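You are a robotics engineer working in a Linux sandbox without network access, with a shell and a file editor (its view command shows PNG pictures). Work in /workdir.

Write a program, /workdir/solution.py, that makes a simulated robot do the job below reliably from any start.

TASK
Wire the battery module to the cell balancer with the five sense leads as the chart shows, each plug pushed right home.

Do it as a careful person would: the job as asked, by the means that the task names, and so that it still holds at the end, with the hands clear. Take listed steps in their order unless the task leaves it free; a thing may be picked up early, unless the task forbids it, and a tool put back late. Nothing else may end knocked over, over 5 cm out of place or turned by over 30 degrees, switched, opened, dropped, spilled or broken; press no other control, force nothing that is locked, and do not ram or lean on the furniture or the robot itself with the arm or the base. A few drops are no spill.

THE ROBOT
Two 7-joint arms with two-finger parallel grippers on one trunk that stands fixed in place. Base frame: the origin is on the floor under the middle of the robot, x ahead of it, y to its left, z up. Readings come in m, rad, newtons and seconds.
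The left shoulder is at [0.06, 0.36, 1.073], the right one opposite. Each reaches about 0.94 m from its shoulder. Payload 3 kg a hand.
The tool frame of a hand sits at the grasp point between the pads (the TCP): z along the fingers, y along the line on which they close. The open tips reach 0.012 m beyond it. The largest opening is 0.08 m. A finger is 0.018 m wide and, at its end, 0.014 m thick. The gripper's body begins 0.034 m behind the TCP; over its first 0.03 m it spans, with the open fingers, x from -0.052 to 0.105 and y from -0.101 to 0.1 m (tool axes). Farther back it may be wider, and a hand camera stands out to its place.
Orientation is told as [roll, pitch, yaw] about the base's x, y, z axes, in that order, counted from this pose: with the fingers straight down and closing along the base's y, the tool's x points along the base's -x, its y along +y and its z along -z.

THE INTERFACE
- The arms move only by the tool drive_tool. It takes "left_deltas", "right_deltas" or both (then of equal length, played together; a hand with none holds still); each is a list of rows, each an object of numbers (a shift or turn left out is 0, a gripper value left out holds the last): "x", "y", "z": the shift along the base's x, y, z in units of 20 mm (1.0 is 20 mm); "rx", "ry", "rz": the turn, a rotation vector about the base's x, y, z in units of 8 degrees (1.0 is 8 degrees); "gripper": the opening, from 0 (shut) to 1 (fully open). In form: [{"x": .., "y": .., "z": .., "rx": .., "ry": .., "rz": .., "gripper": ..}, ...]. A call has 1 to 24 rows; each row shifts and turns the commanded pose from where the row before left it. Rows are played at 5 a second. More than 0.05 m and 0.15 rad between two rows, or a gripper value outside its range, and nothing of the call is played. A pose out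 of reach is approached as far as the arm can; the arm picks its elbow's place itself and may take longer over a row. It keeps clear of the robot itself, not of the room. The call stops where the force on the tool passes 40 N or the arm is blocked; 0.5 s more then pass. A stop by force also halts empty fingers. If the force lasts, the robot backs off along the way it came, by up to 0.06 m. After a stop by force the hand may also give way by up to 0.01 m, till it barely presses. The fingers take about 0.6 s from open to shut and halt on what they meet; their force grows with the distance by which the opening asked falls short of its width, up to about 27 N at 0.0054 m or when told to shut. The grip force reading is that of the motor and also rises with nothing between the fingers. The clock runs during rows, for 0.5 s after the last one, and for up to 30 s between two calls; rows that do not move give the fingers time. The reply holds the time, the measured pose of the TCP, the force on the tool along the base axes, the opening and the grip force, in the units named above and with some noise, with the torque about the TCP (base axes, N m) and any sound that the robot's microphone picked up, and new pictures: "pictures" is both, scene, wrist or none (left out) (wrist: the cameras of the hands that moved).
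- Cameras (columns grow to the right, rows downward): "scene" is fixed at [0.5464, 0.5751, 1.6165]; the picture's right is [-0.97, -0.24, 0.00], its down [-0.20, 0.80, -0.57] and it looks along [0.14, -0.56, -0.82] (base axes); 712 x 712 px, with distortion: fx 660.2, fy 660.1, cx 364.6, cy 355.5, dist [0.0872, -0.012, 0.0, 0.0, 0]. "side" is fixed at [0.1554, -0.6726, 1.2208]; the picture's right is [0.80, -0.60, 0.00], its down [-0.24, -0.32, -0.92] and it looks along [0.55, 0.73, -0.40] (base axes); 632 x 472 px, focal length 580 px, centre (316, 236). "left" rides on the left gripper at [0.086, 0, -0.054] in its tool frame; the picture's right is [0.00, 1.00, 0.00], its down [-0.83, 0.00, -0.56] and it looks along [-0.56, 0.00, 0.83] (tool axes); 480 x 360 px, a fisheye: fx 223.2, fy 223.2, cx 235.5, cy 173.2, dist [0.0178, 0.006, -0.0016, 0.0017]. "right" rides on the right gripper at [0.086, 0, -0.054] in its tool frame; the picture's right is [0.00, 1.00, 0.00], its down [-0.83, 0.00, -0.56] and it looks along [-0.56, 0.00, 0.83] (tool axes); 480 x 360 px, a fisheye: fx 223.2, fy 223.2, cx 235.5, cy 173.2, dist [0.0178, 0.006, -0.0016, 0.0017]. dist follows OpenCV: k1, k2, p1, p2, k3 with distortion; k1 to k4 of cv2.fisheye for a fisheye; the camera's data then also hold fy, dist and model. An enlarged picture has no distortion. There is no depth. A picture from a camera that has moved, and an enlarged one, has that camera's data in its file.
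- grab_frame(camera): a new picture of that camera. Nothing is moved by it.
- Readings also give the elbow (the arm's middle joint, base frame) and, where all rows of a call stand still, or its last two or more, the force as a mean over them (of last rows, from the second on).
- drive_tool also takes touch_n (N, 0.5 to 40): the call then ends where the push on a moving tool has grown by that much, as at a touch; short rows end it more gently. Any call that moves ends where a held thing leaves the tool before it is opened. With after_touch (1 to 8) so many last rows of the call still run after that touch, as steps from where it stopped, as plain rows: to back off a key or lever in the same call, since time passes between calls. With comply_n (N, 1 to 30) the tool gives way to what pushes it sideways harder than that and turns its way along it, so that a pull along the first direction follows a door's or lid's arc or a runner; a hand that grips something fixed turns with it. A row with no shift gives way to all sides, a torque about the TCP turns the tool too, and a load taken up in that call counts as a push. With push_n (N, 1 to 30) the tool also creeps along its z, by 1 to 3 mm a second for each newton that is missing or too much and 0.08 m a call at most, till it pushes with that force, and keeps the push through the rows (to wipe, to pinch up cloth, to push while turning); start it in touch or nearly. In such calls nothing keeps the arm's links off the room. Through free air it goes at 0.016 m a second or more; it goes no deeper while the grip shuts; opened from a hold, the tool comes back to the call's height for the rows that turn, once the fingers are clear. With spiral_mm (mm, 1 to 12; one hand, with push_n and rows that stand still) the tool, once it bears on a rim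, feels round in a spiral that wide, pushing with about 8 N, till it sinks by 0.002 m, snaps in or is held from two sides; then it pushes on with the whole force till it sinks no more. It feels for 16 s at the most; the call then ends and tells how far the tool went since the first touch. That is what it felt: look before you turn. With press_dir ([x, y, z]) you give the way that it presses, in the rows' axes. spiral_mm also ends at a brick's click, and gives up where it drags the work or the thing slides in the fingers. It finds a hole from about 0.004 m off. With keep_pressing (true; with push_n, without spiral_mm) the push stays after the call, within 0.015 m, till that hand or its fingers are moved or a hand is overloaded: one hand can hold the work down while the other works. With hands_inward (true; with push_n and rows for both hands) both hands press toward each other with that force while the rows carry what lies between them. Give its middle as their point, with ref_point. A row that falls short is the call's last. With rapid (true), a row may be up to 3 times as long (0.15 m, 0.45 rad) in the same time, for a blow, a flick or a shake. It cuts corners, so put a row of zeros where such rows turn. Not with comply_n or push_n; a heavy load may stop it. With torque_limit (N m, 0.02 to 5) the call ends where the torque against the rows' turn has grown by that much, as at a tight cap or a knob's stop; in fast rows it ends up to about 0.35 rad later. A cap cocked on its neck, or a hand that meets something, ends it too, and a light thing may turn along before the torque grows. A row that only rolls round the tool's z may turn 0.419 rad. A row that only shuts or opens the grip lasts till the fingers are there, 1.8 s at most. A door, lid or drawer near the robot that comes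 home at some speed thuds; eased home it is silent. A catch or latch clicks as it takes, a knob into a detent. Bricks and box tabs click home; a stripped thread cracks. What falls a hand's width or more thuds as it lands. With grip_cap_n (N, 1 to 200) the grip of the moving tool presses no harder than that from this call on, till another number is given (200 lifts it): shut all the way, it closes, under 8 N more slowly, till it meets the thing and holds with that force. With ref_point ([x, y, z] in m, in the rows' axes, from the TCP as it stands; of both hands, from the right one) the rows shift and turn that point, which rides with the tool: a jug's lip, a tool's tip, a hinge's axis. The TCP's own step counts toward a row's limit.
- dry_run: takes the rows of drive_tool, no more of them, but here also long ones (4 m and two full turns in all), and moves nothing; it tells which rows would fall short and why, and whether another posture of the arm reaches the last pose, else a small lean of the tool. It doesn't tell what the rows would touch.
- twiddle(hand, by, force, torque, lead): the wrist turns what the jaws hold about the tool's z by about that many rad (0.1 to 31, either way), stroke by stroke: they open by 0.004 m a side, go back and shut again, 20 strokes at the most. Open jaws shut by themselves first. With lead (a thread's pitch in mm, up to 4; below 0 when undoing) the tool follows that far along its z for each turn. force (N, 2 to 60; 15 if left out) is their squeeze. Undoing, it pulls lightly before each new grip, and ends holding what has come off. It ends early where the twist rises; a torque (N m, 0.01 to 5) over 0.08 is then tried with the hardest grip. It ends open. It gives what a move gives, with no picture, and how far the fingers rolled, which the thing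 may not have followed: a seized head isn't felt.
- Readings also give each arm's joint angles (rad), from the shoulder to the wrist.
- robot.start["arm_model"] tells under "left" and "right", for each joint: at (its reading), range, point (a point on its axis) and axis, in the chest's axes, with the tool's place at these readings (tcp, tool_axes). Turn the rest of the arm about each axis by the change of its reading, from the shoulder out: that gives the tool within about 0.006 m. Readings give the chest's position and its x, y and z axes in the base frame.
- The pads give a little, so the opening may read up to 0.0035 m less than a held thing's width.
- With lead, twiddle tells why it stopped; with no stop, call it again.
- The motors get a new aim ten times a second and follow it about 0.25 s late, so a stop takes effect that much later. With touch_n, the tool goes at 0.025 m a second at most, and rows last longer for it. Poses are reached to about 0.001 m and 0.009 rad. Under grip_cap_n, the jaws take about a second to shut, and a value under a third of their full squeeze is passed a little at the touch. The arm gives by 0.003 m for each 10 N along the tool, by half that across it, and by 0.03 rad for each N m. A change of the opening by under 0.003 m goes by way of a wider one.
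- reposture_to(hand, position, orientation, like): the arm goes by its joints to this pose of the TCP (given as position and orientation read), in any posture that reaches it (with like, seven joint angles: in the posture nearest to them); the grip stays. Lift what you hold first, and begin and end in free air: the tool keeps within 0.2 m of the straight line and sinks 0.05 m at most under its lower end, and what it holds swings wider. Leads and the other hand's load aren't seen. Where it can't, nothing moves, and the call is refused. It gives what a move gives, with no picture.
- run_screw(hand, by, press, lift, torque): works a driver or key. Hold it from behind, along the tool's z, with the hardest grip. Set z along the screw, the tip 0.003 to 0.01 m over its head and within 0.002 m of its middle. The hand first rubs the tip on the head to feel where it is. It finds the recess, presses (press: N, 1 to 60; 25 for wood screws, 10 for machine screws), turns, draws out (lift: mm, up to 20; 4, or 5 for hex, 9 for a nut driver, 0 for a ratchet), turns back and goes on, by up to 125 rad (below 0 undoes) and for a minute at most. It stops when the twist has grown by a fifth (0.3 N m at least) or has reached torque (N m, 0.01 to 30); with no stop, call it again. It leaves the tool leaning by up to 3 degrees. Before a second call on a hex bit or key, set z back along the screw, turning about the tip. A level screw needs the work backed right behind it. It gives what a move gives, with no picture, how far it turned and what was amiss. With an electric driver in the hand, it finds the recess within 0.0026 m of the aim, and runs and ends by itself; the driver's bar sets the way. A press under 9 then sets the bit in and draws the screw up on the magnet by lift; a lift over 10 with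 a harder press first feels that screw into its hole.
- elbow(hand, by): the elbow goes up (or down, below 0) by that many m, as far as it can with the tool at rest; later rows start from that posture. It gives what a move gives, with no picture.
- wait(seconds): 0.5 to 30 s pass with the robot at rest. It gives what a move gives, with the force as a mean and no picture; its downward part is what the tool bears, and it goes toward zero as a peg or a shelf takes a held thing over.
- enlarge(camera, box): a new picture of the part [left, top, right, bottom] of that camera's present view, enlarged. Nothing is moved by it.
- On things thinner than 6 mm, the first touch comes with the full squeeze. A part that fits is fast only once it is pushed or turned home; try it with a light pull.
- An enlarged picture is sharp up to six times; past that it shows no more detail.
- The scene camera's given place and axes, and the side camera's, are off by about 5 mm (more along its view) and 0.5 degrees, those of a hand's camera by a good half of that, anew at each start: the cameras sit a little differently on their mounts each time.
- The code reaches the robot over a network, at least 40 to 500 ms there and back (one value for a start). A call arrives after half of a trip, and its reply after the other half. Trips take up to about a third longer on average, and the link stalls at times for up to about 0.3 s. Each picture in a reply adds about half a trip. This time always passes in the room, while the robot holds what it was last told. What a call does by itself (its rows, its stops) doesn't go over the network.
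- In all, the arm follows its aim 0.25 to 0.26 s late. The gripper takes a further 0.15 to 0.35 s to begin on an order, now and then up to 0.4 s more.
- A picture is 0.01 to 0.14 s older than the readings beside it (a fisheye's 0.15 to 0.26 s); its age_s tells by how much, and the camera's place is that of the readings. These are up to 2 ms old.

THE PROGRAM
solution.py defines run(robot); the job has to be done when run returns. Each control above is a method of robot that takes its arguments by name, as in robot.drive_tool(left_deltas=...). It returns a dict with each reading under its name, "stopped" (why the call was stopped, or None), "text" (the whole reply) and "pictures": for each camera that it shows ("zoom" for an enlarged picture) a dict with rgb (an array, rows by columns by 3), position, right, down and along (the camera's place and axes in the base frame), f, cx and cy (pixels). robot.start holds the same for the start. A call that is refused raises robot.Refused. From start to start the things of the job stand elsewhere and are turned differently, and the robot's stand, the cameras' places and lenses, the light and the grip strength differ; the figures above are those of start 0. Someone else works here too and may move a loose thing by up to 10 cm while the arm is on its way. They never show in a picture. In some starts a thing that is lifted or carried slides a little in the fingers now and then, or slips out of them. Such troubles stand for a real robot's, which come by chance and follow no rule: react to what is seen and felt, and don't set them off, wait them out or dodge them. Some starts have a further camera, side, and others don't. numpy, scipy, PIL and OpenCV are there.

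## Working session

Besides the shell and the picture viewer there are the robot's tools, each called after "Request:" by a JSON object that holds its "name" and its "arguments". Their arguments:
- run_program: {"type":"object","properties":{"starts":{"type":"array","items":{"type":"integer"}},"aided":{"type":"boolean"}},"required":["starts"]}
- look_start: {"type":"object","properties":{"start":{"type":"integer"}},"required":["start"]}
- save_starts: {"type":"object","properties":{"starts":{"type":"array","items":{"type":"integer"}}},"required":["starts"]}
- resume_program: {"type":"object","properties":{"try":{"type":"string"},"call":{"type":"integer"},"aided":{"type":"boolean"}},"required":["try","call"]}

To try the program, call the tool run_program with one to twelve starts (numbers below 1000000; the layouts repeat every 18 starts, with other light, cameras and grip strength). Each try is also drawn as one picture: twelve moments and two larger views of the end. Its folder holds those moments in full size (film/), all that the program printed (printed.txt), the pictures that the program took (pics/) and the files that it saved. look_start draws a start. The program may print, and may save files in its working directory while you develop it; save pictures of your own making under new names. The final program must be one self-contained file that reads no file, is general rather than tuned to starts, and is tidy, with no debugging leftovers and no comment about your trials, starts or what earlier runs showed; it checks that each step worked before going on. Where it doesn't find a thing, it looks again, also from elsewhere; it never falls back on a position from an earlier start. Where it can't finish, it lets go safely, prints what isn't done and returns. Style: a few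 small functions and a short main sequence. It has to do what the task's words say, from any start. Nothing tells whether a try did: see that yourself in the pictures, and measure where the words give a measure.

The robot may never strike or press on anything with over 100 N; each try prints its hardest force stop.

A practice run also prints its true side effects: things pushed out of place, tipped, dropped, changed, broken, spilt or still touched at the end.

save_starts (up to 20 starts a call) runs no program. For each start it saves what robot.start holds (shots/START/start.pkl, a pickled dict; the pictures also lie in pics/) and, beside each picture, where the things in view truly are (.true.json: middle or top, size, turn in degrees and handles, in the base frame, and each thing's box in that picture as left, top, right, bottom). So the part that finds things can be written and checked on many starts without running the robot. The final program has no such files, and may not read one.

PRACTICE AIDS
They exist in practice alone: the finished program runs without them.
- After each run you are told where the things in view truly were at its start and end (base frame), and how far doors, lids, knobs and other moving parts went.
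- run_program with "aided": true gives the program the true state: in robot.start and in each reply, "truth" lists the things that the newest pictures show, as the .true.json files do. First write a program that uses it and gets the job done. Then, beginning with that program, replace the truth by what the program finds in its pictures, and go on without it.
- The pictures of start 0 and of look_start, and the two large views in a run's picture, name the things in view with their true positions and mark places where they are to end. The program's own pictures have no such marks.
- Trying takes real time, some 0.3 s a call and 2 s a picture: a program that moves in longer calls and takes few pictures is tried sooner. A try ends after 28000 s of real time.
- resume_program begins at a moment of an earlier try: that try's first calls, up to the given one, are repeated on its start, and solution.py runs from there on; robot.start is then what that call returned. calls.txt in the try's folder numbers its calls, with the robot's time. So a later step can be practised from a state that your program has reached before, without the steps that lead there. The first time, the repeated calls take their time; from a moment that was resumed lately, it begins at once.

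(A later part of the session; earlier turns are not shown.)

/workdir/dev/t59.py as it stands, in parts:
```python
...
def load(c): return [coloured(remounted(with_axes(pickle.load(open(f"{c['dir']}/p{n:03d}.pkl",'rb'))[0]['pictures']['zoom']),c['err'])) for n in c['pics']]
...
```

Request:
{"name": "run_program", "arguments": {"starts": [600,601,602,603,604,605,606,607,608,609,610,611]}}

```text
start 600: the program ran to its end; ended at 852 s after 382 calls; force stops 1, the hardest at 48 N; side effects: none; picture: runs/036_start600/film.png
truly, at the start (base frame, m): black sense lead middle [0.731, 0.115, 0.742]; black plug middle [0.74, 0.387, 0.747], turned 178.0 degrees; black plug middle [0.722, -0.157, 0.747], turned 178.0 degrees; white sense lead middle [0.622, 0.258, 0.742]; white plug middle [0.644, 0.529, 0.747], turned 175.0 degrees; white plug middle [0.599, -0.013, 0.747], turned 175.0 degrees; yellow sense lead middle [0.711, 0.231, 0.742]; yellow plug middle [0.709, 0.503, 0.747], turned -180.0 degrees; yellow plug middle [0.713, -0.04, 0.747], turned -180.0 degrees; blue sense lead middle [0.57, 0.068, 0.742]; blue plug middle [0.569, 0.34, 0.747], turned -180.0 degrees; blue plug middle [0.571, -0.204, 0.747], turned -180.0 degrees; red sense lead middle [0.662, 0.017, 0.742]; red plug middle [0.695, 0.287, 0.747], turned 173.0 degrees; red plug middle [0.63, -0.253, 0.747], turned 173.0 degrees
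truly, at the end (base frame, m): black sense lead middle [0.65, 0.223, 0.764]; black plug middle [0.76, 0.405, 0.79], turned 90.0 degrees; black plug middle [0.76, 0.105, 0.79], turned -90.0 degrees; white sense lead middle [0.638, 0.218, 0.758]; white plug middle [0.76, 0.365, 0.79], turned 90.0 degrees; white plug middle [0.76, 0.065, 0.79], turned -90.0 degrees; yellow sense lead middle [0.643, 0.183, 0.758]; yellow plug middle [0.76, 0.325, 0.79], turned 90.0 degrees; yellow plug middle [0.76, 0.025, 0.79], turned -90.0 degrees; blue sense lead middle [0.657, 0.177, 0.765]; blue plug middle [0.76, 0.285, 0.79], turned 90.0 degrees; blue plug middle [0.76, -0.015, 0.79], turned -90.0 degrees; red sense lead middle [0.647, 0.07, 0.759]; red plug middle [0.76, 0.245, 0.79], turned 90.0 degrees; red plug middle [0.76, -0.055, 0.79], turned -90.0 degrees
All five leads are plugged in.

start 601: the program ran to its end; ended at 626 s after 294 calls; force stops 0; side effects: none; picture: runs/036_start601/film.png
truly, at the start (base frame, m): black sense lead middle [0.658, 0.273, 0.742]; black plug middle [0.656, 0.545, 0.747], turned -180.0 degrees; black plug middle [0.66, 0.001, 0.747], turned -180.0 degrees; white sense lead middle [0.581, 0.275, 0.742]; white plug middle [0.577, 0.547, 0.747], turned -179.0 degrees; white plug middle [0.585, 0.003, 0.747], turned -175.0 degrees; yellow sense lead middle [0.742, 0.27, 0.743]; yellow plug middle [0.777, 0.537, 0.747], turned 160.0 degrees; yellow plug middle [0.714, 0.0, 0.747], turned 173.0 degrees; blue sense lead middle [0.605, 0.153, 0.742]; blue plug middle [0.619, 0.425, 0.747], turned 177.0 degrees; blue plug middle [0.587, -0.118, 0.747], turned 175.0 degrees; red sense lead middle [0.713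, 0.152, 0.742]; red plug middle [0.697, 0.424, 0.747], turned -177.0 degrees; red plug middle [0.729, -0.119, 0.747], turned -177.0 degrees
truly, at the end (base frame, m): black sense lead middle [0.659, 0.271, 0.759]; black plug middle [0.76, 0.455, 0.79], turned 90.0 degrees; black plug middle [0.76, 0.155, 0.79], turned -89.0 degrees; white sense lead middle [0.638, 0.268, 0.759]; white plug middle [0.76, 0.415, 0.79], turned 90.0 degrees; white plug middle [0.76, 0.115, 0.79], turned -90.0 degrees; yellow sense lead middle [0.643, 0.236, 0.758]; yellow plug middle [0.76, 0.375, 0.79], turned 90.0 degrees; yellow plug middle [0.76, 0.075, 0.79], turned -90.0 degrees; blue sense lead middle [0.645, 0.191, 0.76]; blue plug middle [0.76, 0.335, 0.79], turned 90.0 degrees; blue plug middle [0.76, 0.035, 0.79], turned -90.0 degrees; red sense lead middle [0.647, 0.136, 0.758]; red plug middle [0.76, 0.295, 0.79], turned 90.0 degrees; red plug middle [0.76, -0.005, 0.79], turned -90.0 degrees
All five leads are plugged in.

start 602: the program ran to its end; ended at 628 s after 310 calls; force stops 0; side effects: none; picture: runs/036_start602/film.png
truly, at the start (base frame, m): black sense lead middle [0.71, 0.349, 0.743]; black plug middle [0.754, 0.617, 0.747], turned 170.0 degrees; black plug middle [0.663, 0.082, 0.747], turned 171.0 degrees; white sense lead middle [0.613, 0.298, 0.742]; white plug middle [0.642, 0.568, 0.747], turned 174.0 degrees; white plug middle [0.585, 0.029, 0.747], turned 174.0 degrees; yellow sense lead middle [0.751, 0.267, 0.742]; yellow plug middle [0.777, 0.538, 0.747], turned 172.0 degrees; yellow plug middle [0.727, -0.004, 0.747], turned 175.0 degrees; blue sense lead middle [0.623, 0.23, 0.743]; blue plug middle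 [0.601, 0.5, 0.747], turned -177.0 degrees; blue plug middle [0.642, -0.04, 0.747], turned -176.0 degrees; red sense lead middle [0.691, 0.217, 0.742]; red plug middle [0.697, 0.485, 0.747], turned 178.0 degrees; red plug middle [0.688, -0.051, 0.747], turned 179.0 degrees
truly, at the end (base frame, m): black sense lead middle [0.649, 0.329, 0.759]; black plug middle [0.76, 0.455, 0.79], turned 90.0 degrees; black plug middle [0.76, 0.155, 0.79], turned -90.0 degrees; white sense lead middle [0.64, 0.276, 0.761]; white plug middle [0.76, 0.415, 0.79], turned 90.0 degrees; white plug middle [0.76, 0.115, 0.79], turned -90.0 degrees; yellow sense lead middle [0.653, 0.205, 0.762]; yellow plug middle [0.76, 0.375, 0.79], turned -108.0 degrees; yellow plug middle [0.76, 0.075, 0.79], turned -90.0 degrees; blue sense lead middle [0.649, 0.208, 0.76]; blue plug middle [0.76, 0.335, 0.79], turned 90.0 degrees; blue plug middle [0.76, 0.035, 0.79], turned -90.0 degrees; red sense lead middle [0.65, 0.175, 0.764]; red plug middle [0.76, 0.295, 0.79], turned 90.0 degrees; red plug middle [0.76, -0.005, 0.79], turned -151.0 degrees
All five leads are plugged in.

start 603: the program ran to its end; ended at 1074 s after 432 calls; force stops 0; side effects: none; picture: runs/036_start603/film.png
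truly, at the start (base frame, m): black sense lead middle [0.64, 0.174, 0.742]; black plug middle [0.642, 0.444, 0.747], turned 179.0 degrees; black plug middle [0.634, -0.096, 0.747], turned -175.0 degrees; white sense lead middle [0.603, 0.213, 0.742]; white plug middle [0.607, 0.485, 0.747], turned 179.0 degrees; white plug middle [0.599, -0.059, 0.747], turned 179.0 degrees; yellow sense lead middle [0.716, 0.207, 0.743]; yellow plug middle [0.708, 0.479, 0.747], turned -178.0 degrees; yellow plug middle [0.722, -0.065, 0.747], turned -179.0 degrees; blue sense lead middle [0.639, 0.028, 0.743]; blue plug middle [0.623, 0.293, 0.747], turned 166.0 degrees; blue plug middle [0.66, -0.242, 0.747], turned -176.0 degrees; red sense lead middle [0.712, 0.05, 0.742]; red plug middle [0.677, 0.32, 0.747], turned -173.0 degrees; red plug middle [0.747, -0.219, 0.747], turned -173.0 degrees
truly, at the end (base frame, m): black sense lead middle [0.665, 0.167, 0.757]; black plug middle [0.76, 0.355, 0.79], turned 90.0 degrees; black plug middle [0.76, 0.055, 0.79], turned -90.0 degrees; white sense lead middle [0.638, 0.165, 0.759]; white plug middle [0.76, 0.315, 0.79], turned 90.0 degrees; white plug middle [0.76, 0.015, 0.79], turned -90.0 degrees; yellow sense lead middle [0.645, 0.141, 0.76]; yellow plug middle [0.76, 0.275, 0.79], turned 90.0 degrees; yellow plug middle [0.76, -0.025, 0.79], turned -157.0 degrees; blue sense lead middle [0.653, 0.066, 0.759]; blue plug middle [0.76, 0.235, 0.79], turned 90.0 degrees; blue plug middle [0.76, -0.065, 0.79], turned -90.0 degrees; red sense lead middle [0.647, 0.055, 0.758]; red plug middle [0.76, 0.195, 0.79], turned 90.0 degrees; red plug middle [0.76, -0.105, 0.79], turned -90.0 degrees
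All five leads are plugged in.

start 604: the program ran to its end; ended at 615 s after 313 calls; force stops 0; side effects: none; picture: runs/036_start604/film.png
truly, at the start (base frame, m): black sense lead middle [0.667, 0.211, 0.742]; black plug middle [0.661, 0.483, 0.747], turned -179.0 degrees; black plug middle [0.672, -0.061, 0.747], turned -179.0 degrees; white sense lead middle [0.598, 0.189, 0.742]; white plug middle [0.621, 0.46, 0.747], turned 175.0 degrees; white plug middle [0.574, -0.082, 0.747], turned 175.0 degrees; yellow sense lead middle [0.732, 0.183, 0.742]; yellow plug middle [0.741, 0.452, 0.747], turned -178.0 degrees; yellow plug middle [0.726, -0.087, 0.747], turned 178.0 degrees; blue sense lead middle [0.625, 0.105, 0.742]; blue plug middle [0.632, 0.377, 0.747], turned 178.0 degrees; blue plug middle [0.618, -0.167, 0.747], turned 178.0 degrees; red sense lead middle [0.704, -0.024, 0.743]; red plug middle [0.751, 0.234, 0.747], turned 153.0 degrees; red plug middle [0.691, -0.292, 0.747], turned 174.0 degrees
truly, at the end (base frame, m): black sense lead middle [0.647, 0.198, 0.757]; black plug middle [0.76, 0.354, 0.79], turned 91.0 degrees; black plug middle [0.76, 0.055, 0.79], turned -90.0 degrees; white sense lead middle [0.637, 0.162, 0.761]; white plug middle [0.76, 0.315, 0.79], turned 90.0 degrees; white plug middle [0.76, 0.015, 0.79], turned -90.0 degrees; yellow sense lead middle [0.654, 0.124, 0.758]; yellow plug middle [0.76, 0.275, 0.79], turned 90.0 degrees; yellow plug middle [0.76, -0.025, 0.79], turned -90.0 degrees; blue sense lead middle [0.64, 0.094, 0.759]; blue plug middle [0.76, 0.235, 0.79], turned 90.0 degrees; blue plug middle [0.76, -0.065, 0.79], turned -90.0 degrees; red sense lead middle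 [0.652, 0.014, 0.759]; red plug middle [0.76, 0.195, 0.79], turned -149.0 degrees; red plug middle [0.76, -0.105, 0.79], turned -90.0 degrees
All five leads are plugged in.

start 605: the program ran to its end; ended at 746 s after 343 calls; force stops 1, the hardest at 51 N; side effects: none; picture: runs/036_start605/film.png
truly, at the start (base frame, m): black sense lead middle [0.659, 0.222, 0.742]; black plug middle [0.666, 0.494, 0.747], turned 179.0 degrees; black plug middle [0.649, -0.049, 0.747], turned 176.0 degrees; white sense lead middle [0.593, 0.163, 0.742]; white plug middle [0.619, 0.432, 0.747], turned 175.0 degrees; white plug middle [0.57, -0.107, 0.747], turned 176.0 degrees; yellow sense lead middle [0.747, 0.089, 0.742]; yellow plug middle [0.738, 0.361, 0.747], turned -178.0 degrees; yellow plug middle [0.757, -0.183, 0.747], turned -178.0 degrees; blue sense lead middle [0.588, 0.018, 0.743]; blue plug middle [0.568, 0.281, 0.747], turned 165.0 degrees; blue plug middle [0.612, -0.25, 0.747], turned -173.0 degrees; red sense lead middle [0.674, 0.121, 0.742]; red plug middle [0.694, 0.393, 0.747], turned 175.0 degrees; red plug middle [0.65, -0.149, 0.747], turned 167.0 degrees; wiring chart middle [1.011, -0.186, 0.902], turned -93.0 degrees
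truly, at the end (base frame, m): black sense lead middle [0.638, 0.207, 0.759]; black plug middle [0.76, 0.355, 0.79], turned 90.0 degrees; black plug middle [0.76, 0.055, 0.79], turned -90.0 degrees; white sense lead middle [0.645, 0.165, 0.762]; white plug middle [0.76, 0.315, 0.79], turned 90.0 degrees; white plug middle [0.76, 0.015, 0.79], turned -90.0 degrees; yellow sense lead middle [0.646, 0.106, 0.758]; yellow plug middle [0.76, 0.275, 0.79], turned 90.0 degrees; yellow plug middle [0.76, -0.025, 0.79], turned -90.0 degrees; blue sense lead middle [0.637, 0.083, 0.764]; blue plug middle [0.76, 0.235, 0.79], turned 90.0 degrees; blue plug middle [0.76, -0.065, 0.79], turned -90.0 degrees; red sense lead middle [0.648, 0.067, 0.756]; red plug middle [0.76, 0.195, 0.79], turned 90.0 degrees; red plug middle [0.76, -0.105, 0.79], turned -90.0 degrees
All five leads are plugged in.

start 606: the program ran to its end; ended at 626 s after 278 calls; force stops 0; side effects: none; picture: runs/036_start606/film.png
truly, at the start (base frame, m): black sense lead middle [0.642, 0.247, 0.742]; black plug middle [0.645, 0.519, 0.747], turned 179.0 degrees; black plug middle [0.638, -0.025, 0.747], turned 179.0 degrees; white sense lead middle [0.578, 0.148, 0.742]; white plug middle [0.583, 0.419, 0.747], turned 179.0 degrees; white plug middle [0.57, -0.123, 0.747], turned 180.0 degrees; yellow sense lead middle [0.714, 0.227, 0.742]; yellow plug middle [0.686, 0.498, 0.747], turned -174.0 degrees; yellow plug middle [0.741, -0.043, 0.747], turned -174.0 degrees; blue sense lead middle [0.58, 0.05, 0.743]; blue plug middle [0.563, 0.318, 0.747], turned 172.0 degrees; blue plug middle [0.582, -0.216, 0.747], turned 165.0 degrees; red sense lead middle [0.685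, 0.128, 0.743]; red plug middle [0.607, 0.387, 0.747], turned -151.0 degrees; red plug middle [0.736, -0.139, 0.747], turned -170.0 degrees
truly, at the end (base frame, m): black sense lead middle [0.644, 0.248, 0.756]; black plug middle [0.76, 0.405, 0.79], turned 90.0 degrees; black plug middle [0.76, 0.105, 0.79], turned -90.0 degrees; white sense lead middle [0.638, 0.21, 0.761]; white plug middle [0.76, 0.365, 0.79], turned 90.0 degrees; white plug middle [0.76, 0.065, 0.79], turned -90.0 degrees; yellow sense lead middle [0.646, 0.204, 0.764]; yellow plug middle [0.76, 0.325, 0.79], turned 90.0 degrees; yellow plug middle [0.76, 0.025, 0.79], turned -134.0 degrees; blue sense lead middle [0.638, 0.123, 0.761]; blue plug middle [0.76, 0.285, 0.79], turned 90.0 degrees; blue plug middle [0.76, -0.015, 0.79], turned -90.0 degrees; red sense lead middle [0.639, 0.098, 0.759]; red plug middle [0.76, 0.245, 0.79], turned 90.0 degrees; red plug middle [0.76, -0.055, 0.79], turned -90.0 degrees
All five leads are plugged in.

start 607: the program ran to its end; ended at 730 s after 340 calls; force stops 0; side effects: none; picture: runs/036_start607/film.png
truly, at the start (base frame, m): black sense lead middle [0.674, 0.227, 0.742]; black plug middle [0.689, 0.499, 0.747], turned 177.0 degrees; black plug middle [0.659, -0.045, 0.747], turned 177.0 degrees; white sense lead middle [0.605, 0.235, 0.742]; white plug middle [0.606, 0.507, 0.747], turned 180.0 degrees; white plug middle [0.603, -0.037, 0.747], turned 180.0 degrees; yellow sense lead middle [0.76, 0.225, 0.742]; yellow plug middle [0.771, 0.497, 0.747], turned 178.0 degrees; yellow plug middle [0.75, -0.046, 0.747], turned 177.0 degrees; blue sense lead middle [0.746, 0.01, 0.743]; blue plug middle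 [0.734, 0.281, 0.747], turned -169.0 degrees; blue plug middle [0.757, -0.262, 0.747], turned -177.0 degrees; red sense lead middle [0.736, 0.145, 0.742]; red plug middle [0.754, 0.416, 0.747], turned 178.0 degrees; red plug middle [0.713, -0.126, 0.747], turned 176.0 degrees
truly, at the end (base frame, m): black sense lead middle [0.647, 0.201, 0.758]; black plug middle [0.76, 0.355, 0.79], turned 90.0 degrees; black plug middle [0.76, 0.055, 0.79], turned -90.0 degrees; white sense lead middle [0.637, 0.165, 0.76]; white plug middle [0.76, 0.315, 0.79], turned 90.0 degrees; white plug middle [0.76, 0.015, 0.79], turned -90.0 degrees; yellow sense lead middle [0.645, 0.145, 0.759]; yellow plug middle [0.76, 0.275, 0.79], turned 90.0 degrees; yellow plug middle [0.76, -0.025, 0.79], turned -90.0 degrees; blue sense lead middle [0.652, 0.052, 0.762]; blue plug middle [0.76, 0.235, 0.79], turned 165.0 degrees; blue plug middle [0.76, -0.065, 0.79], turned -90.0 degrees; red sense lead middle [0.657, 0.084, 0.762]; red plug middle [0.76, 0.195, 0.79], turned 90.0 degrees; red plug middle [0.76, -0.105, 0.79], turned -76.0 degrees
All five leads are plugged in.

start 608: the program ran to its end; ended at 586 s after 284 calls; force stops 0; side effects: none; picture: runs/036_start608/film.png
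truly, at the start (base frame, m): black sense lead middle [0.699, 0.123, 0.743]; black plug middle [0.762, 0.387, 0.747], turned 168.0 degrees; black plug middle [0.652, -0.144, 0.747], turned 173.0 degrees; white sense lead middle [0.574, 0.109, 0.742]; white plug middle [0.579, 0.381, 0.747], turned 179.0 degrees; white plug middle [0.568, -0.163, 0.747], turned 179.0 degrees; yellow sense lead middle [0.721, 0.13, 0.742]; yellow plug middle [0.701, 0.401, 0.747], turned -175.0 degrees; yellow plug middle [0.745, -0.141, 0.747], turned -175.0 degrees; blue sense lead middle [0.609, 0.039, 0.742]; blue plug middle [0.618, 0.311, 0.747], turned 178.0 degrees; blue plug middle [0.599, -0.233, 0.747], turned 178.0 degrees; red sense lead middle [0.692, 0.004, 0.743]; red plug middle [0.687, 0.274, 0.747], turned -178.0 degrees; red plug middle [0.702, -0.266, 0.747], turned -179.0 degrees
truly, at the end (base frame, m): black sense lead middle [0.655, 0.133, 0.76]; black plug middle [0.76, 0.305, 0.79], turned 90.0 degrees; black plug middle [0.76, 0.005, 0.79], turned -90.0 degrees; white sense lead middle [0.637, 0.115, 0.76]; white plug middle [0.76, 0.265, 0.79], turned 90.0 degrees; white plug middle [0.76, -0.035, 0.79], turned -90.0 degrees; yellow sense lead middle [0.662, 0.112, 0.757]; yellow plug middle [0.76, 0.225, 0.79], turned 90.0 degrees; yellow plug middle [0.76, -0.075, 0.79], turned -159.0 degrees; blue sense lead middle [0.65, 0.049, 0.759]; blue plug middle [0.76, 0.185, 0.79], turned 90.0 degrees; blue plug middle [0.76, -0.115, 0.79], turned -90.0 degrees; red sense lead middle [0.648, -0.006, 0.758]; red plug middle [0.76, 0.145, 0.79], turned 90.0 degrees; red plug middle [0.76, -0.155, 0.79], turned -90.0 degrees
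All five leads are plugged in.

start 609: the program ran to its end; ended at 710 s after 300 calls; force stops 0; side effects: none; picture: runs/036_start609/film.png
truly, at the start (base frame, m): black sense lead middle [0.76, 0.233, 0.742]; black plug middle [0.782, 0.504, 0.747], turned 174.0 degrees; black plug middle [0.741, -0.038, 0.747], turned 176.0 degrees; white sense lead middle [0.575, 0.092, 0.742]; white plug middle [0.564, 0.364, 0.747], turned -178.0 degrees; white plug middle [0.587, -0.179, 0.747], turned -178.0 degrees; yellow sense lead middle [0.723, 0.114, 0.742]; yellow plug middle [0.727, 0.386, 0.747], turned 179.0 degrees; yellow plug middle [0.719, -0.158, 0.747], turned 179.0 degrees; blue sense lead middle [0.639, 0.175, 0.742]; blue plug middle [0.605, 0.444, 0.747], turned -173.0 degrees; blue plug middle [0.672, -0.095, 0.747], turned -173.0 degrees; red sense lead middle [0.7, 0.04, 0.742]; red plug middle [0.699, 0.312, 0.747], turned -180.0 degrees; red plug middle [0.702, -0.232, 0.747], turned -180.0 degrees; wiring chart middle [1.008, -0.158, 0.902], turned -89.0 degrees
truly, at the end (base frame, m): black sense lead middle [0.641, 0.22, 0.761]; black plug middle [0.76, 0.355, 0.79], turned 17.0 degrees; black plug middle [0.76, 0.055, 0.79], turned -90.0 degrees; white sense lead middle [0.637, 0.16, 0.763]; white plug middle [0.76, 0.315, 0.79], turned 90.0 degrees; white plug middle [0.76, 0.015, 0.79], turned -90.0 degrees; yellow sense lead middle [0.649, 0.106, 0.756]; yellow plug middle [0.76, 0.275, 0.79], turned 90.0 degrees; yellow plug middle [0.76, -0.025, 0.79], turned -90.0 degrees; blue sense lead middle [0.639, 0.092, 0.759]; blue plug middle [0.76, 0.235, 0.79], turned 90.0 degrees; blue plug middle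 [0.76, -0.065, 0.79], turned -90.0 degrees; red sense lead middle [0.648, 0.054, 0.757]; red plug middle [0.76, 0.195, 0.79], turned 90.0 degrees; red plug middle [0.76, -0.105, 0.79], turned -90.0 degrees
All five leads are plugged in.

start 610: the program ran to its end; ended at 562 s after 282 calls; force stops 0; side effects: none; picture: runs/036_start610/film.png
truly, at the start (base frame, m): black sense lead middle [0.651, -0.017, 0.742]; black plug middle [0.648, 0.255, 0.747], turned -179.0 degrees; black plug middle [0.653, -0.289, 0.747], turned -180.0 degrees; white sense lead middle [0.575, 0.094, 0.742]; white plug middle [0.588, 0.365, 0.747], turned 177.0 degrees; white plug middle [0.562, -0.178, 0.747], turned 177.0 degrees; yellow sense lead middle [0.702, 0.094, 0.742]; yellow plug middle [0.692, 0.365, 0.747], turned -177.0 degrees; yellow plug middle [0.715, -0.177, 0.747], turned -178.0 degrees; blue sense lead middle [0.625, 0.081, 0.742]; blue plug middle [0.641, 0.352, 0.747], turned 177.0 degrees; blue plug middle [0.609, -0.191, 0.747], turned 177.0 degrees; red sense lead middle [0.681, 0.012, 0.743]; red plug middle [0.709, 0.276, 0.747], turned -179.0 degrees; red plug middle [0.692, -0.254, 0.747], turned 176.0 degrees
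truly, at the end (base frame, m): black sense lead middle [0.646, 0.082, 0.759]; black plug middle [0.76, 0.255, 0.79], turned -55.0 degrees; black plug middle [0.76, -0.045, 0.79], turned -90.0 degrees; white sense lead middle [0.638, 0.061, 0.761]; white plug middle [0.76, 0.215, 0.79], turned 90.0 degrees; white plug middle [0.76, -0.085, 0.79], turned -90.0 degrees; yellow sense lead middle [0.648, 0.043, 0.759]; yellow plug middle [0.76, 0.175, 0.79], turned 90.0 degrees; yellow plug middle [0.76, -0.125, 0.79], turned -90.0 degrees; blue sense lead middle [0.648, -0.031, 0.759]; blue plug middle [0.76, 0.135, 0.79], turned 90.0 degrees; blue plug middle [0.76, -0.165, 0.79], turned -151.0 degrees; red sense lead middle [0.643, -0.031, 0.762]; red plug middle [0.76, 0.095, 0.79], turned 90.0 degrees; red plug middle [0.76, -0.205, 0.79], turned 157.0 degrees
All five leads are plugged in.

start 611: the program ran to its end; ended at 753 s after 332 calls; force stops 0; side effects: none; picture: runs/036_start611/film.png
truly, at the start (base frame, m): black sense lead middle [0.645, 0.266, 0.742]; black plug middle [0.635, 0.538, 0.747], turned -178.0 degrees; black plug middle [0.655, -0.006, 0.747], turned -178.0 degrees; white sense lead middle [0.576, 0.313, 0.742]; white plug middle [0.586, 0.585, 0.747], turned 178.0 degrees; white plug middle [0.566, 0.041, 0.747], turned 178.0 degrees; yellow sense lead middle [0.714, 0.271, 0.742]; yellow plug middle [0.706, 0.543, 0.747], turned -174.0 degrees; yellow plug middle [0.722, 0.0, 0.747], turned -178.0 degrees; blue sense lead middle [0.676, 0.116, 0.742]; blue plug middle [0.669, 0.388, 0.747], turned -179.0 degrees; blue plug middle [0.683, -0.155, 0.747], turned -179.0 degrees; red sense lead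 middle [0.73, 0.14, 0.744]; red plug middle [0.648, 0.396, 0.748], turned -155.0 degrees; red plug middle [0.771, -0.128, 0.747], turned -172.0 degrees
truly, at the end (base frame, m): black sense lead middle [0.658, 0.278, 0.758]; black plug middle [0.76, 0.455, 0.79], turned 90.0 degrees; black plug middle [0.76, 0.155, 0.79], turned -90.0 degrees; white sense lead middle [0.638, 0.268, 0.761]; white plug middle [0.76, 0.415, 0.79], turned 90.0 degrees; white plug middle [0.76, 0.115, 0.79], turned -89.0 degrees; yellow sense lead middle [0.648, 0.254, 0.761]; yellow plug middle [0.76, 0.375, 0.79], turned 90.0 degrees; yellow plug middle [0.76, 0.075, 0.79], turned -79.0 degrees; blue sense lead middle [0.645, 0.161, 0.763]; blue plug middle [0.76, 0.335, 0.79], turned 90.0 degrees; blue plug middle [0.76, 0.035, 0.79], turned -90.0 degrees; red sense lead middle [0.64, 0.133, 0.76]; red plug middle [0.76, 0.295, 0.79], turned 90.0 degrees; red plug middle [0.76, -0.005, 0.79], turned -90.0 degrees
All five leads are plugged in.
```

View /workdir/runs/036_start600/film.png

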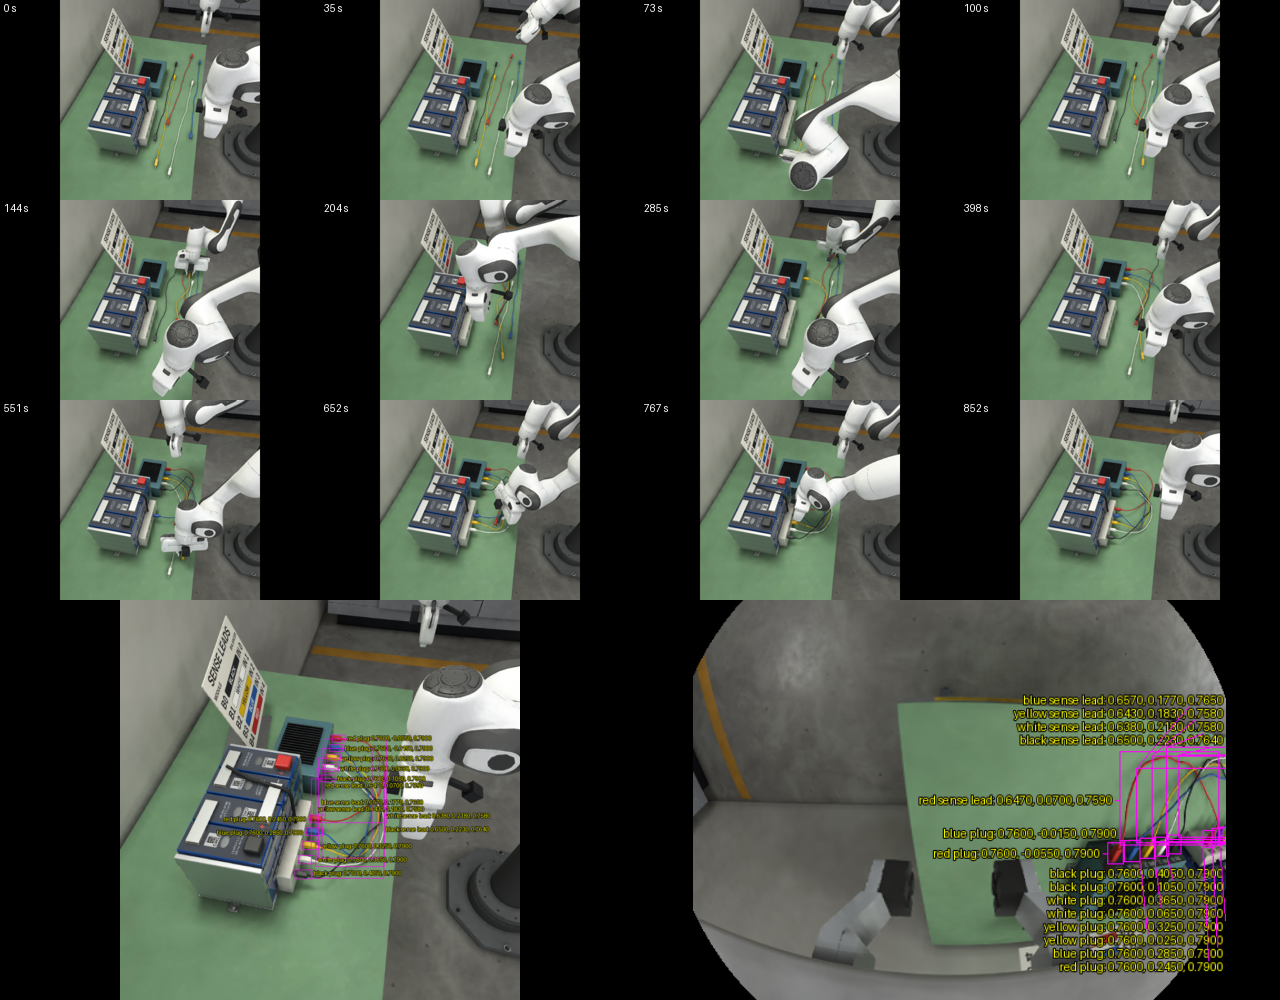

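```bash
cd /workdir; ls runs/036_start600 runs/036_start600/film; head -5 runs/036_start600/calls.txt; grep -n -i "stop\|force" runs/036_start600/calls.txt | head; grep -n -i "stop\|force" runs/036_start605/calls.txt | head; ls runs/036_start600/pics | head -20; ls runs/036_start600/pics | wc -l
```

```text
runs/036_start600:
calls.txt
film
film.png
pics
printed.txt
solution.py

runs/036_start600/film:
00_0s.png
01_35s.png
02_73s.png
03_100s.png
04_144s.png
05_204s.png
06_285s.png
07_398s.png
08_551s.png
09_652s.png
10_767s.png
11_852s.png
1 1.8 s drive_tool
2 2.1 s grab_frame
3 2.6 s grab_frame
4 5.0 s drive_tool
5 5.1 s enlarge
000_left.json
000_left.png
000_right.json
000_right.png
000_scene.json
000_scene.png
000_side.json
000_side.png
002_left.json
002_left.png
003_right.json
003_right.png
005_zoom.json
005_zoom.png
007_zoom.json
007_zoom.png
009_zoom.json
009_zoom.png
010_zoom.json
010_zoom.png
220
```

```bash
cd /workdir; cat > dev/seq.py <<'EOF'
import sys, json, glob, os
import numpy as np
d = sys.argv[1]
calls = [l.split() for l in open(d + '/calls.txt')]
line, last = '', 0
for c in calls:
    n, t, kind = int(c[0]), float(c[1]), c[3]
    if kind == 'drive_tool':
        line += ' %.1f' % (t - last)
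    else:
        f = glob.glob(d + '/pics/%03d_*.json' % n)
        pos = np.round(json.load(open(f[0]))['position'], 3).tolist() if f else ''
        if kind == 'grab_frame':
            if line: print(line); line = ''
        else:
            line += ' [%d %s %s]' % (n, kind[:3], pos)
    last = t
print(line)
EOF
python3 dev/seq.py runs/036_start600 | cut -c1-420; echo; python3 dev/seq.py runs/036_start605 | cut -c1-420
```

```text
 1.8
 2.4 [5 enl [0.586, 0.45, 0.911]] [6 enl ] 2.8 [8 enl ] [9 enl [0.578, 0.246, 0.911]] 2.0 [11 enl ] [12 enl ] 5.0 3.1 [15 enl ] 2.8 [17 enl ] 1.9 [19 enl ] 4.7 3.2 [22 enl ] 2.1 2.3
 4.5 [28 enl ] 2.2 [30 enl ] 2.9 1.1 1.4 2.2 1.4 1.3 2.7 1.5 1.6 1.0 2.7
 6.0 [45 enl ] 2.6 [47 enl ] 4.5 1.0 1.1 1.5 1.9 1.4 1.2 3.5 1.4 1.6 1.1 3.9
 3.5 2.1
 4.5 2.7
 4.8 [71 enl ] 2.2 [73 enl ] 2.7 1.4 3.3 1.4 1.3 4.3 1.5 1.6 1.1 2.1 3.7
 5.4 [88 enl [0.547, -0.254, 0.995]] 2.2 [90 enl [0.603, -0.036, 0.906]] 3.4 1.1 1.4 3.0 1.3 1.3 1.5 3.9 2.1 5.1 1.8 1.5 1.1 1.7 3.3
 3.8 2.1
 8.0 [113 enl ] 2.2 [115 enl ] 2.9 1.3 3.6 1.4 1.2 3.6 [122 enl ] 2.2 6.1 1.3 1.0 2.3 4.5
 3.8 2.1
 6.7 2.6
 5.9 [140 enl ] 2.9 [142 enl [0.565, 0.019, 0.907]] 3.5 1.4 2.2 1.4 1.3 4.5 [149 enl ] 2.2 5.8 1.3 1.1 2.1 4.1
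 5.2 [159 enl ] 2.9 [161 enl [0.501, -0.076, 0.968]] 3.3 1.0 1.4 1.9 1.4 1.3 3.9 [169 enl ] 2.2 5.7 1.8 1.1 4.9
 5.7 [178 enl ] 2.8 [180 enl ] 3.5 1.1 1.4 2.3 1.4 1.2 4.6 [188 enl ] 2.2 5.8 1.3 1.0 4.3
 6.2 5.5 1.2 [199 enl ] 2.9 [201 enl ] 3.8 1.4 1.9 1.3 1.3 5.5 2.9 [209 enl ] 2.4 5.7 1.3 1.1 5.5 2.5 5.0
 3.8 2.2
 7.8 2.7
 5.4 [228 enl ] 2.9 [230 enl ] 3.5 1.1 1.4 1.9 1.4 1.2 3.7 [238 enl ] 2.2 6.0 1.3 1.1 4.9 2.1
 3.1 2.1
 9.0 [252 enl ] 2.8 [254 enl ] 3.5 1.1 1.4 2.2 1.4 1.3 4.1 [262 enl ] 2.2 6.2 1.1 1.1 4.7 2.3
 5.4 [272 enl ] 2.9 [274 enl [0.571, 0.233, 0.864]] 3.5 1.1 1.4 3.0 1.3 1.3 3.8 [282 enl [0.559, 0.285, 0.914]] 2.2 6.2 1.3 1.3 4.3
 5.1 [291 enl [0.501, -0.079, 0.968]] 2.8 [293 enl ] 2.3 1.1 3.9
 4.6 [300 enl ] 2.9 [302 enl ] 3.2 1.1 1.4 4.6 1.6 1.2 4.6 1.9 4.2 1.3 1.1 4.7
 4.9 [318 enl ] 2.9 [320 enl ] 3.6 1.1 1.4 2.4 1.4 1.3 3.7 [328 enl ] 2.2 17.6 1.5 1.1 4.3
 3.7 [337 enl [0.502, -0.079, 0.968]] 2.9 [339 enl [0.563, 0.25, 0.932]] 3.4 1.1 1.4 3.5 1.4 1.3 2.5 [347 enl ] 2.2 6.3 1.3 1.1 2.7 5.5 4.4 [355 enl ] 5.4 [357 enl ] 5.5 1.8 1.3 2.3 1.7 1.0 5.4 1.8 1.3 2.3 2.3 1.0 5.5 4.5 5.5 5.1 [374 enl ] 4.8 [376 enl ] 2.8 1.1 2.9 1.1 1.0 1.4

 2.5
 2.4 [5 enl ] [6 enl [0.589, 0.402, 0.911]] 2.8 [8 enl ] [9 enl [0.579, 0.199, 0.912]] 2.0 [11 enl ] [12 enl ] 4.2 [14 enl [0.594, -0.054, 1.039]] 2.4 2.3
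 6.8 [20 enl [0.5, 0.376, 0.971]] 2.3 [22 enl ] 3.7 1.4 2.3 1.4 1.5 3.2 1.4 1.3 1.1 3.9
 6.1 [36 enl ] 2.3 [38 enl ] 3.3 1.4 2.3 1.4 1.3 2.1 4.7 1.9 5.5 1.8 1.4 1.0 2.3 3.7
 5.3 [56 enl ] 2.3 [58 enl ] 3.0 1.1 1.4 2.9 0.9 1.3 3.7 [66 enl ] 2.2 6.2 1.2 1.1 4.7
 6.4 [75 enl ] 2.9 [77 enl ] 3.6 1.1 1.4 2.2 1.4 1.3 3.7 1.8 1.6 1.1 4.1
 6.6 [92 enl [0.5, 0.376, 0.972]] 2.9 [94 enl ] 3.5 1.4 2.7 1.4 1.3 3.5 [101 enl ] 2.2 6.5 1.6 1.1 4.7
 6.0 [110 enl ] 2.9 [112 enl ] 3.5 1.4 2.1 1.4 1.3 4.3 [119 enl [0.634, 0.124, 0.867]] 2.2 5.9 1.8 1.1 5.5
 5.3 [128 enl ] 2.8 [130 enl ] 3.7 1.1 1.4 2.8 1.4 1.3 3.3 [138 enl [0.539, 0.279, 0.91]] 2.2 6.4 1.6 1.1 4.9
 5.8 [147 enl ] 2.9 [149 enl ] 3.6 1.1 1.4 2.8 1.3 1.3 3.7 [157 enl ] 2.3 6.2 1.7 1.1 4.3
 6.1 [166 enl ] 2.9 [168 enl ] 3.6 1.0 1.5 2.4 1.4 1.5 3.7 [176 enl ] 2.4 6.2 1.3 1.1 4.1
 6.6 [185 enl ] 2.9 [187 enl ] 3.8 1.4 2.1 1.4 1.3 3.9 [194 enl ] 2.3 6.3 1.6 1.1 4.3
 7.7 [203 enl ] 2.9 [205 enl ] 4.0 1.4 2.5 1.3 1.3 4.0 [212 enl [0.56, 0.355, 0.913]] 2.3 5.8 1.4 1.0 4.4
 5.1 2.2
 6.9 2.7
 5.7 [229 enl ] 2.9 [231 enl ] 3.6 1.4 2.4 1.4 1.3 4.3 [238 enl ] 2.3 5.7 1.6 1.1 2.2 5.0
 5.2 2.1
 8.1 [252 enl [0.557, -0.103, 0.91]] 2.3 2.7 [255 enl ] 4.5 1.1 1.4 5.7 1.3 0.9 1.4 0.9 5.7 1.6 0.9 1.4 1.4 1.3 1.1 1.7 4.0
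 4.8 2.2
 7.5 2.7
 4.2 [284 enl ] 2.9 [286 enl ] 3.7 1.1 1.4 4.7 0.9 1.2 3.0 4.2 1.3 1.0 2.2 4.7
 3.6 [302 enl ] 2.9 [304 enl ] 3.7 2.0 3.9 1.4 1.3 2.1 [311 enl ] 2.4 4.4 1.4 0.9 1.4 4.2 1.6 1.3 5.5 2.7 [322 enl [0.622, 0.296, 1.066]] 3.7 3.7 [325 enl ] 5.0 1.9 1.3 2.3 2.1 1.1 2.3 3.7 [334 enl ] 3.5 2.5 [337 enl ] 2.3 1.1 2.9 1.5 1.1 2.9
```

```bash
cd /workdir; cat dev/devwrap.py dev/tail.py; cat dev/t60.py; for r in 02[0-9] 03[0-5]; do grep -H -i "force on the tool\|STOP" runs/${r}_*/printed.txt | grep -v -i "touch" | cut -c1-260; done | head -50
```

```text
import pickle, time
class Spy:
    """Development only: logs every call and keeps the pictures."""
    def __init__(s, robot):
        s._r = robot; s.start = robot.start; s.Refused = robot.Refused; s.n = 0; s.tag = ''; s.truth = None; s.last = robot.start
        s.count = Counter(); s.log = open('log.txt', 'w')
    def note(s, *a):
        s.log.write(' '.join(str(x) for x in a) + '\n'); s.log.flush()
    def __getattr__(s, name):
        f = getattr(s._r, name)
        def call(**kw):
            r = f(**kw); s.n += 1
            if 'left_position' in r: s.last = r
            if r.get('pictures'): s.truth = r.get('truth')
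            if r.get('pictures'):
                pickle.dump((r, s.last), open(f'p{s.n:03d}.pkl', 'wb')); s.note(s.n, name, kw.get('camera'), kw.get('box'))
            elif 'left_position' in r:
                hs = [h for h in HANDS if h + '_deltas' in kw] or HANDS
                extra = [l for l in r['text'].split('\n') if not l.startswith(('left', 'right', 'chest', 'time_s'))]
                for h in hs:
                    o = np.degrees(r[h + '_orientation']).round(1)
                    s.note(s.n, r['time_s'], name[:5], h[0], len(kw.get(h + '_deltas', [])), r[h + '_position'], o.tolist(), 'F', r[h + '_contact_force'], 'w', r[h + '_gripper_width'], 'q', np.round(r[h + '_joint angles'], 1).tolist(), *extra)
            else: s.note(s.n, name, r['text'].replace('\n', ' | '))
            return r
        return call
np.set_printoptions(precision=4, suppress=True, linewidth=200)
np.set_printoptions(precision=4, suppress=True, linewidth=200)
_run = run
def NOTE(*a): SPY.note('#', *(f'{x.colour}{(x.centre*1e3).round(1)} y{x.yaw:.1f} p{x.rise:.1f} r{x.roll:.0f} c{x.cover:.2f} m{x.mismatch:.2f}' if isinstance(x, Plug) else x for x in a))
def after(name):
    def deco(hook):
        f = globals()[name]
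        def g(*a, **k):
            r = f(*a, **k); hook(r, *a, **k); return r
        globals()[name] = g
    return deco
@after('best_fit')
def _(r, *a, **k): NOTE('fit', r)
@after('pin_down')
def _(r, pics, plug, *a):
    NOTE('guess', plug)
    if SPY.truth: SPY.note('# true', [(x['centre'], x['yaw'], x.get('tilt')) for x in SPY.truth if 'plug' in x['name'] and plug.colour in x['name'] and np.linalg.norm(x['centre'] - plug.centre) < 0.1])
@after('held_plug')
def _(seen, pic, usual):
    t = [(x['centre'], x.get('tilt')) for x in SPY.truth or [] if 'plug' in x['name'] and np.linalg.norm(x['centre'] - usual.centre) < 0.03]
    NOTE('held seen', ((seen.centre - usual.centre) @ frame(usual.yaw, usual.rise) * 1e3).round(1), round(seen.rise - usual.rise, 1),
         'true', [(((c - usual.at([0.002, 0, 0])) @ frame(usual.yaw, usual.rise) * 1e3).round(1), round(k - 90 - usual.rise, 1)) for c, k in t])
@after('measure_panels')
def _(r, rig, bench, devices):
    for hand, device in devices.items(): NOTE(hand, device, bench.panels[hand, device], rig.error[hand] * 1e3, int(r))
@after('haul_route')
def _(r, *a): NOTE('haul', *r)
@after('insert')
def _(r, rig, hand, panel, number, hold): NOTE('depth', (rig.place(hand) - socket_place(panel, number, 0, hold)) * [1e3, 1e3, 1e3, 1, 1], r)
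@after('gaps')
def _(r, *a): NOTE('gaps', {s[0][0] + str(s[1]): round(float(g) * 1e3, 1) for s, g in sorted(r.items())})
@after('press_again')
def _(r, rig, bench, s, g): NOTE('PRESSED', s, s in bench.home); SPY.count['press'] += 1
@after('next_step')
def _(r, bench):
    out = []
    for s, p in bench.ends.items():
        d = direct_grasp(bench, p, s)
        out.append(f'{s[0][0]}{s[1]}({1e3 * (bench.front - p.centre[0]):.0f},{1e3 * (p.centre[1] - bench.panel(s[0]).socket(s[1])[1]):.0f},{p.yaw:.0f}){d.style[0] if d else "c" if any_grasp(bench, p) else "X"}{"h" * (not d and bool(near_devices(bench, p)))}{"" if p.cover < 0.02 else f"/{p.cover:.2f}"}')
    NOTE('ends', *out)
    if r: NOTE('STEP', r[1], r[0].__name__, r[2].hand, r[2].style); SPY.count[r[0].__name__] += 1
def _init(self, *a): Exception.__init__(self, *a); NOTE('TROUBLE', *a); SPY.count['trouble'] += 1
Trouble.__init__ = _init
def run(robot):
    global SPY
    SPY = Spy(robot)
    _run(SPY)
    print(dict(SPY.count))
@after('hoist_place')
def _(r, *a): NOTE('hoist', *r); SPY.count['hoist'] += 1
import glob,re,numpy as np,sys
P=re.compile(r'(\d+) ([\d.]+) drive ([lr]) (\d+) (\[.*?\]) (\[.*?\]) F (\[.*?\]) w ([-\d.]+) q \[.*?\](.*)')
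n=0
for f in sorted(glob.glob(f'/workdir/runs/{sys.argv[1]}*/log.txt')):
    L=open(f).read().split('\n'); step=''
    for i,l in enumerate(L):
        if l.startswith('# STEP'): step=l[7:]
        if not l.startswith('# guess'): continue
        seq=[];tr=''
        for m in L[i+1:]:
            if m.startswith('# ends'): break
            if m.startswith('# TROUBLE') and not tr: tr=m[10:50]
            g=P.match(m)
            if g: seq.append(dict(n=int(g[1]),h=g[3],rows=int(g[4]),p=eval(g[5]),F=eval(g[7]),w=float(g[8]),x=g[9]))
        if not seq: continue
        seq=[s for s in seq if s['h']==seq[0]['h']]
        k=[j for j in range(1,len(seq)) if seq[j]['w']<seq[j-1]['w']-0.002 and seq[j]['p'][2]<0.785 and seq[j]['rows']==1]
        n+=1; low=[]
        for s in seq[k[0]:] if k else []:
            if s['p'][2]>0.8: break
            low.append(f"{s['w']*1e3:.1f}@{(s['p'][2]-seq[k[0]]['p'][2])*1e3:.0f}")
        stops=[(s['n'],re.findall(r'limit at (\d+)',s['x'])[0]) for s in seq if 'passed its limit' in s['x']]
        pull=max([np.hypot(*s['F'][:2]) for s in seq if s['p'][0]<0.735 or s['p'][2]>0.82] or [0])
        if tr or stops or len(low)>2 or pull>5 or k and seq[k[0]]['w']>0.02: print(f.split('/')[-2][-3:],seq[0]['n'],step,L[i-1].split(']')[-1][-15:],*low,stops or '',tr,f'pull{pull:.0f}')
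print(n)
runs/020_start203/printed.txt:Stopped: the sockets were not found
runs/022_start305/printed.txt:Stopped: the sockets were not found
runs/033_start423/printed.txt:StopIteration
runs/033_start459/printed.txt:StopIteration
runs/033_start495/printed.txt:StopIteration
runs/033_start513/printed.txt:StopIteration
```

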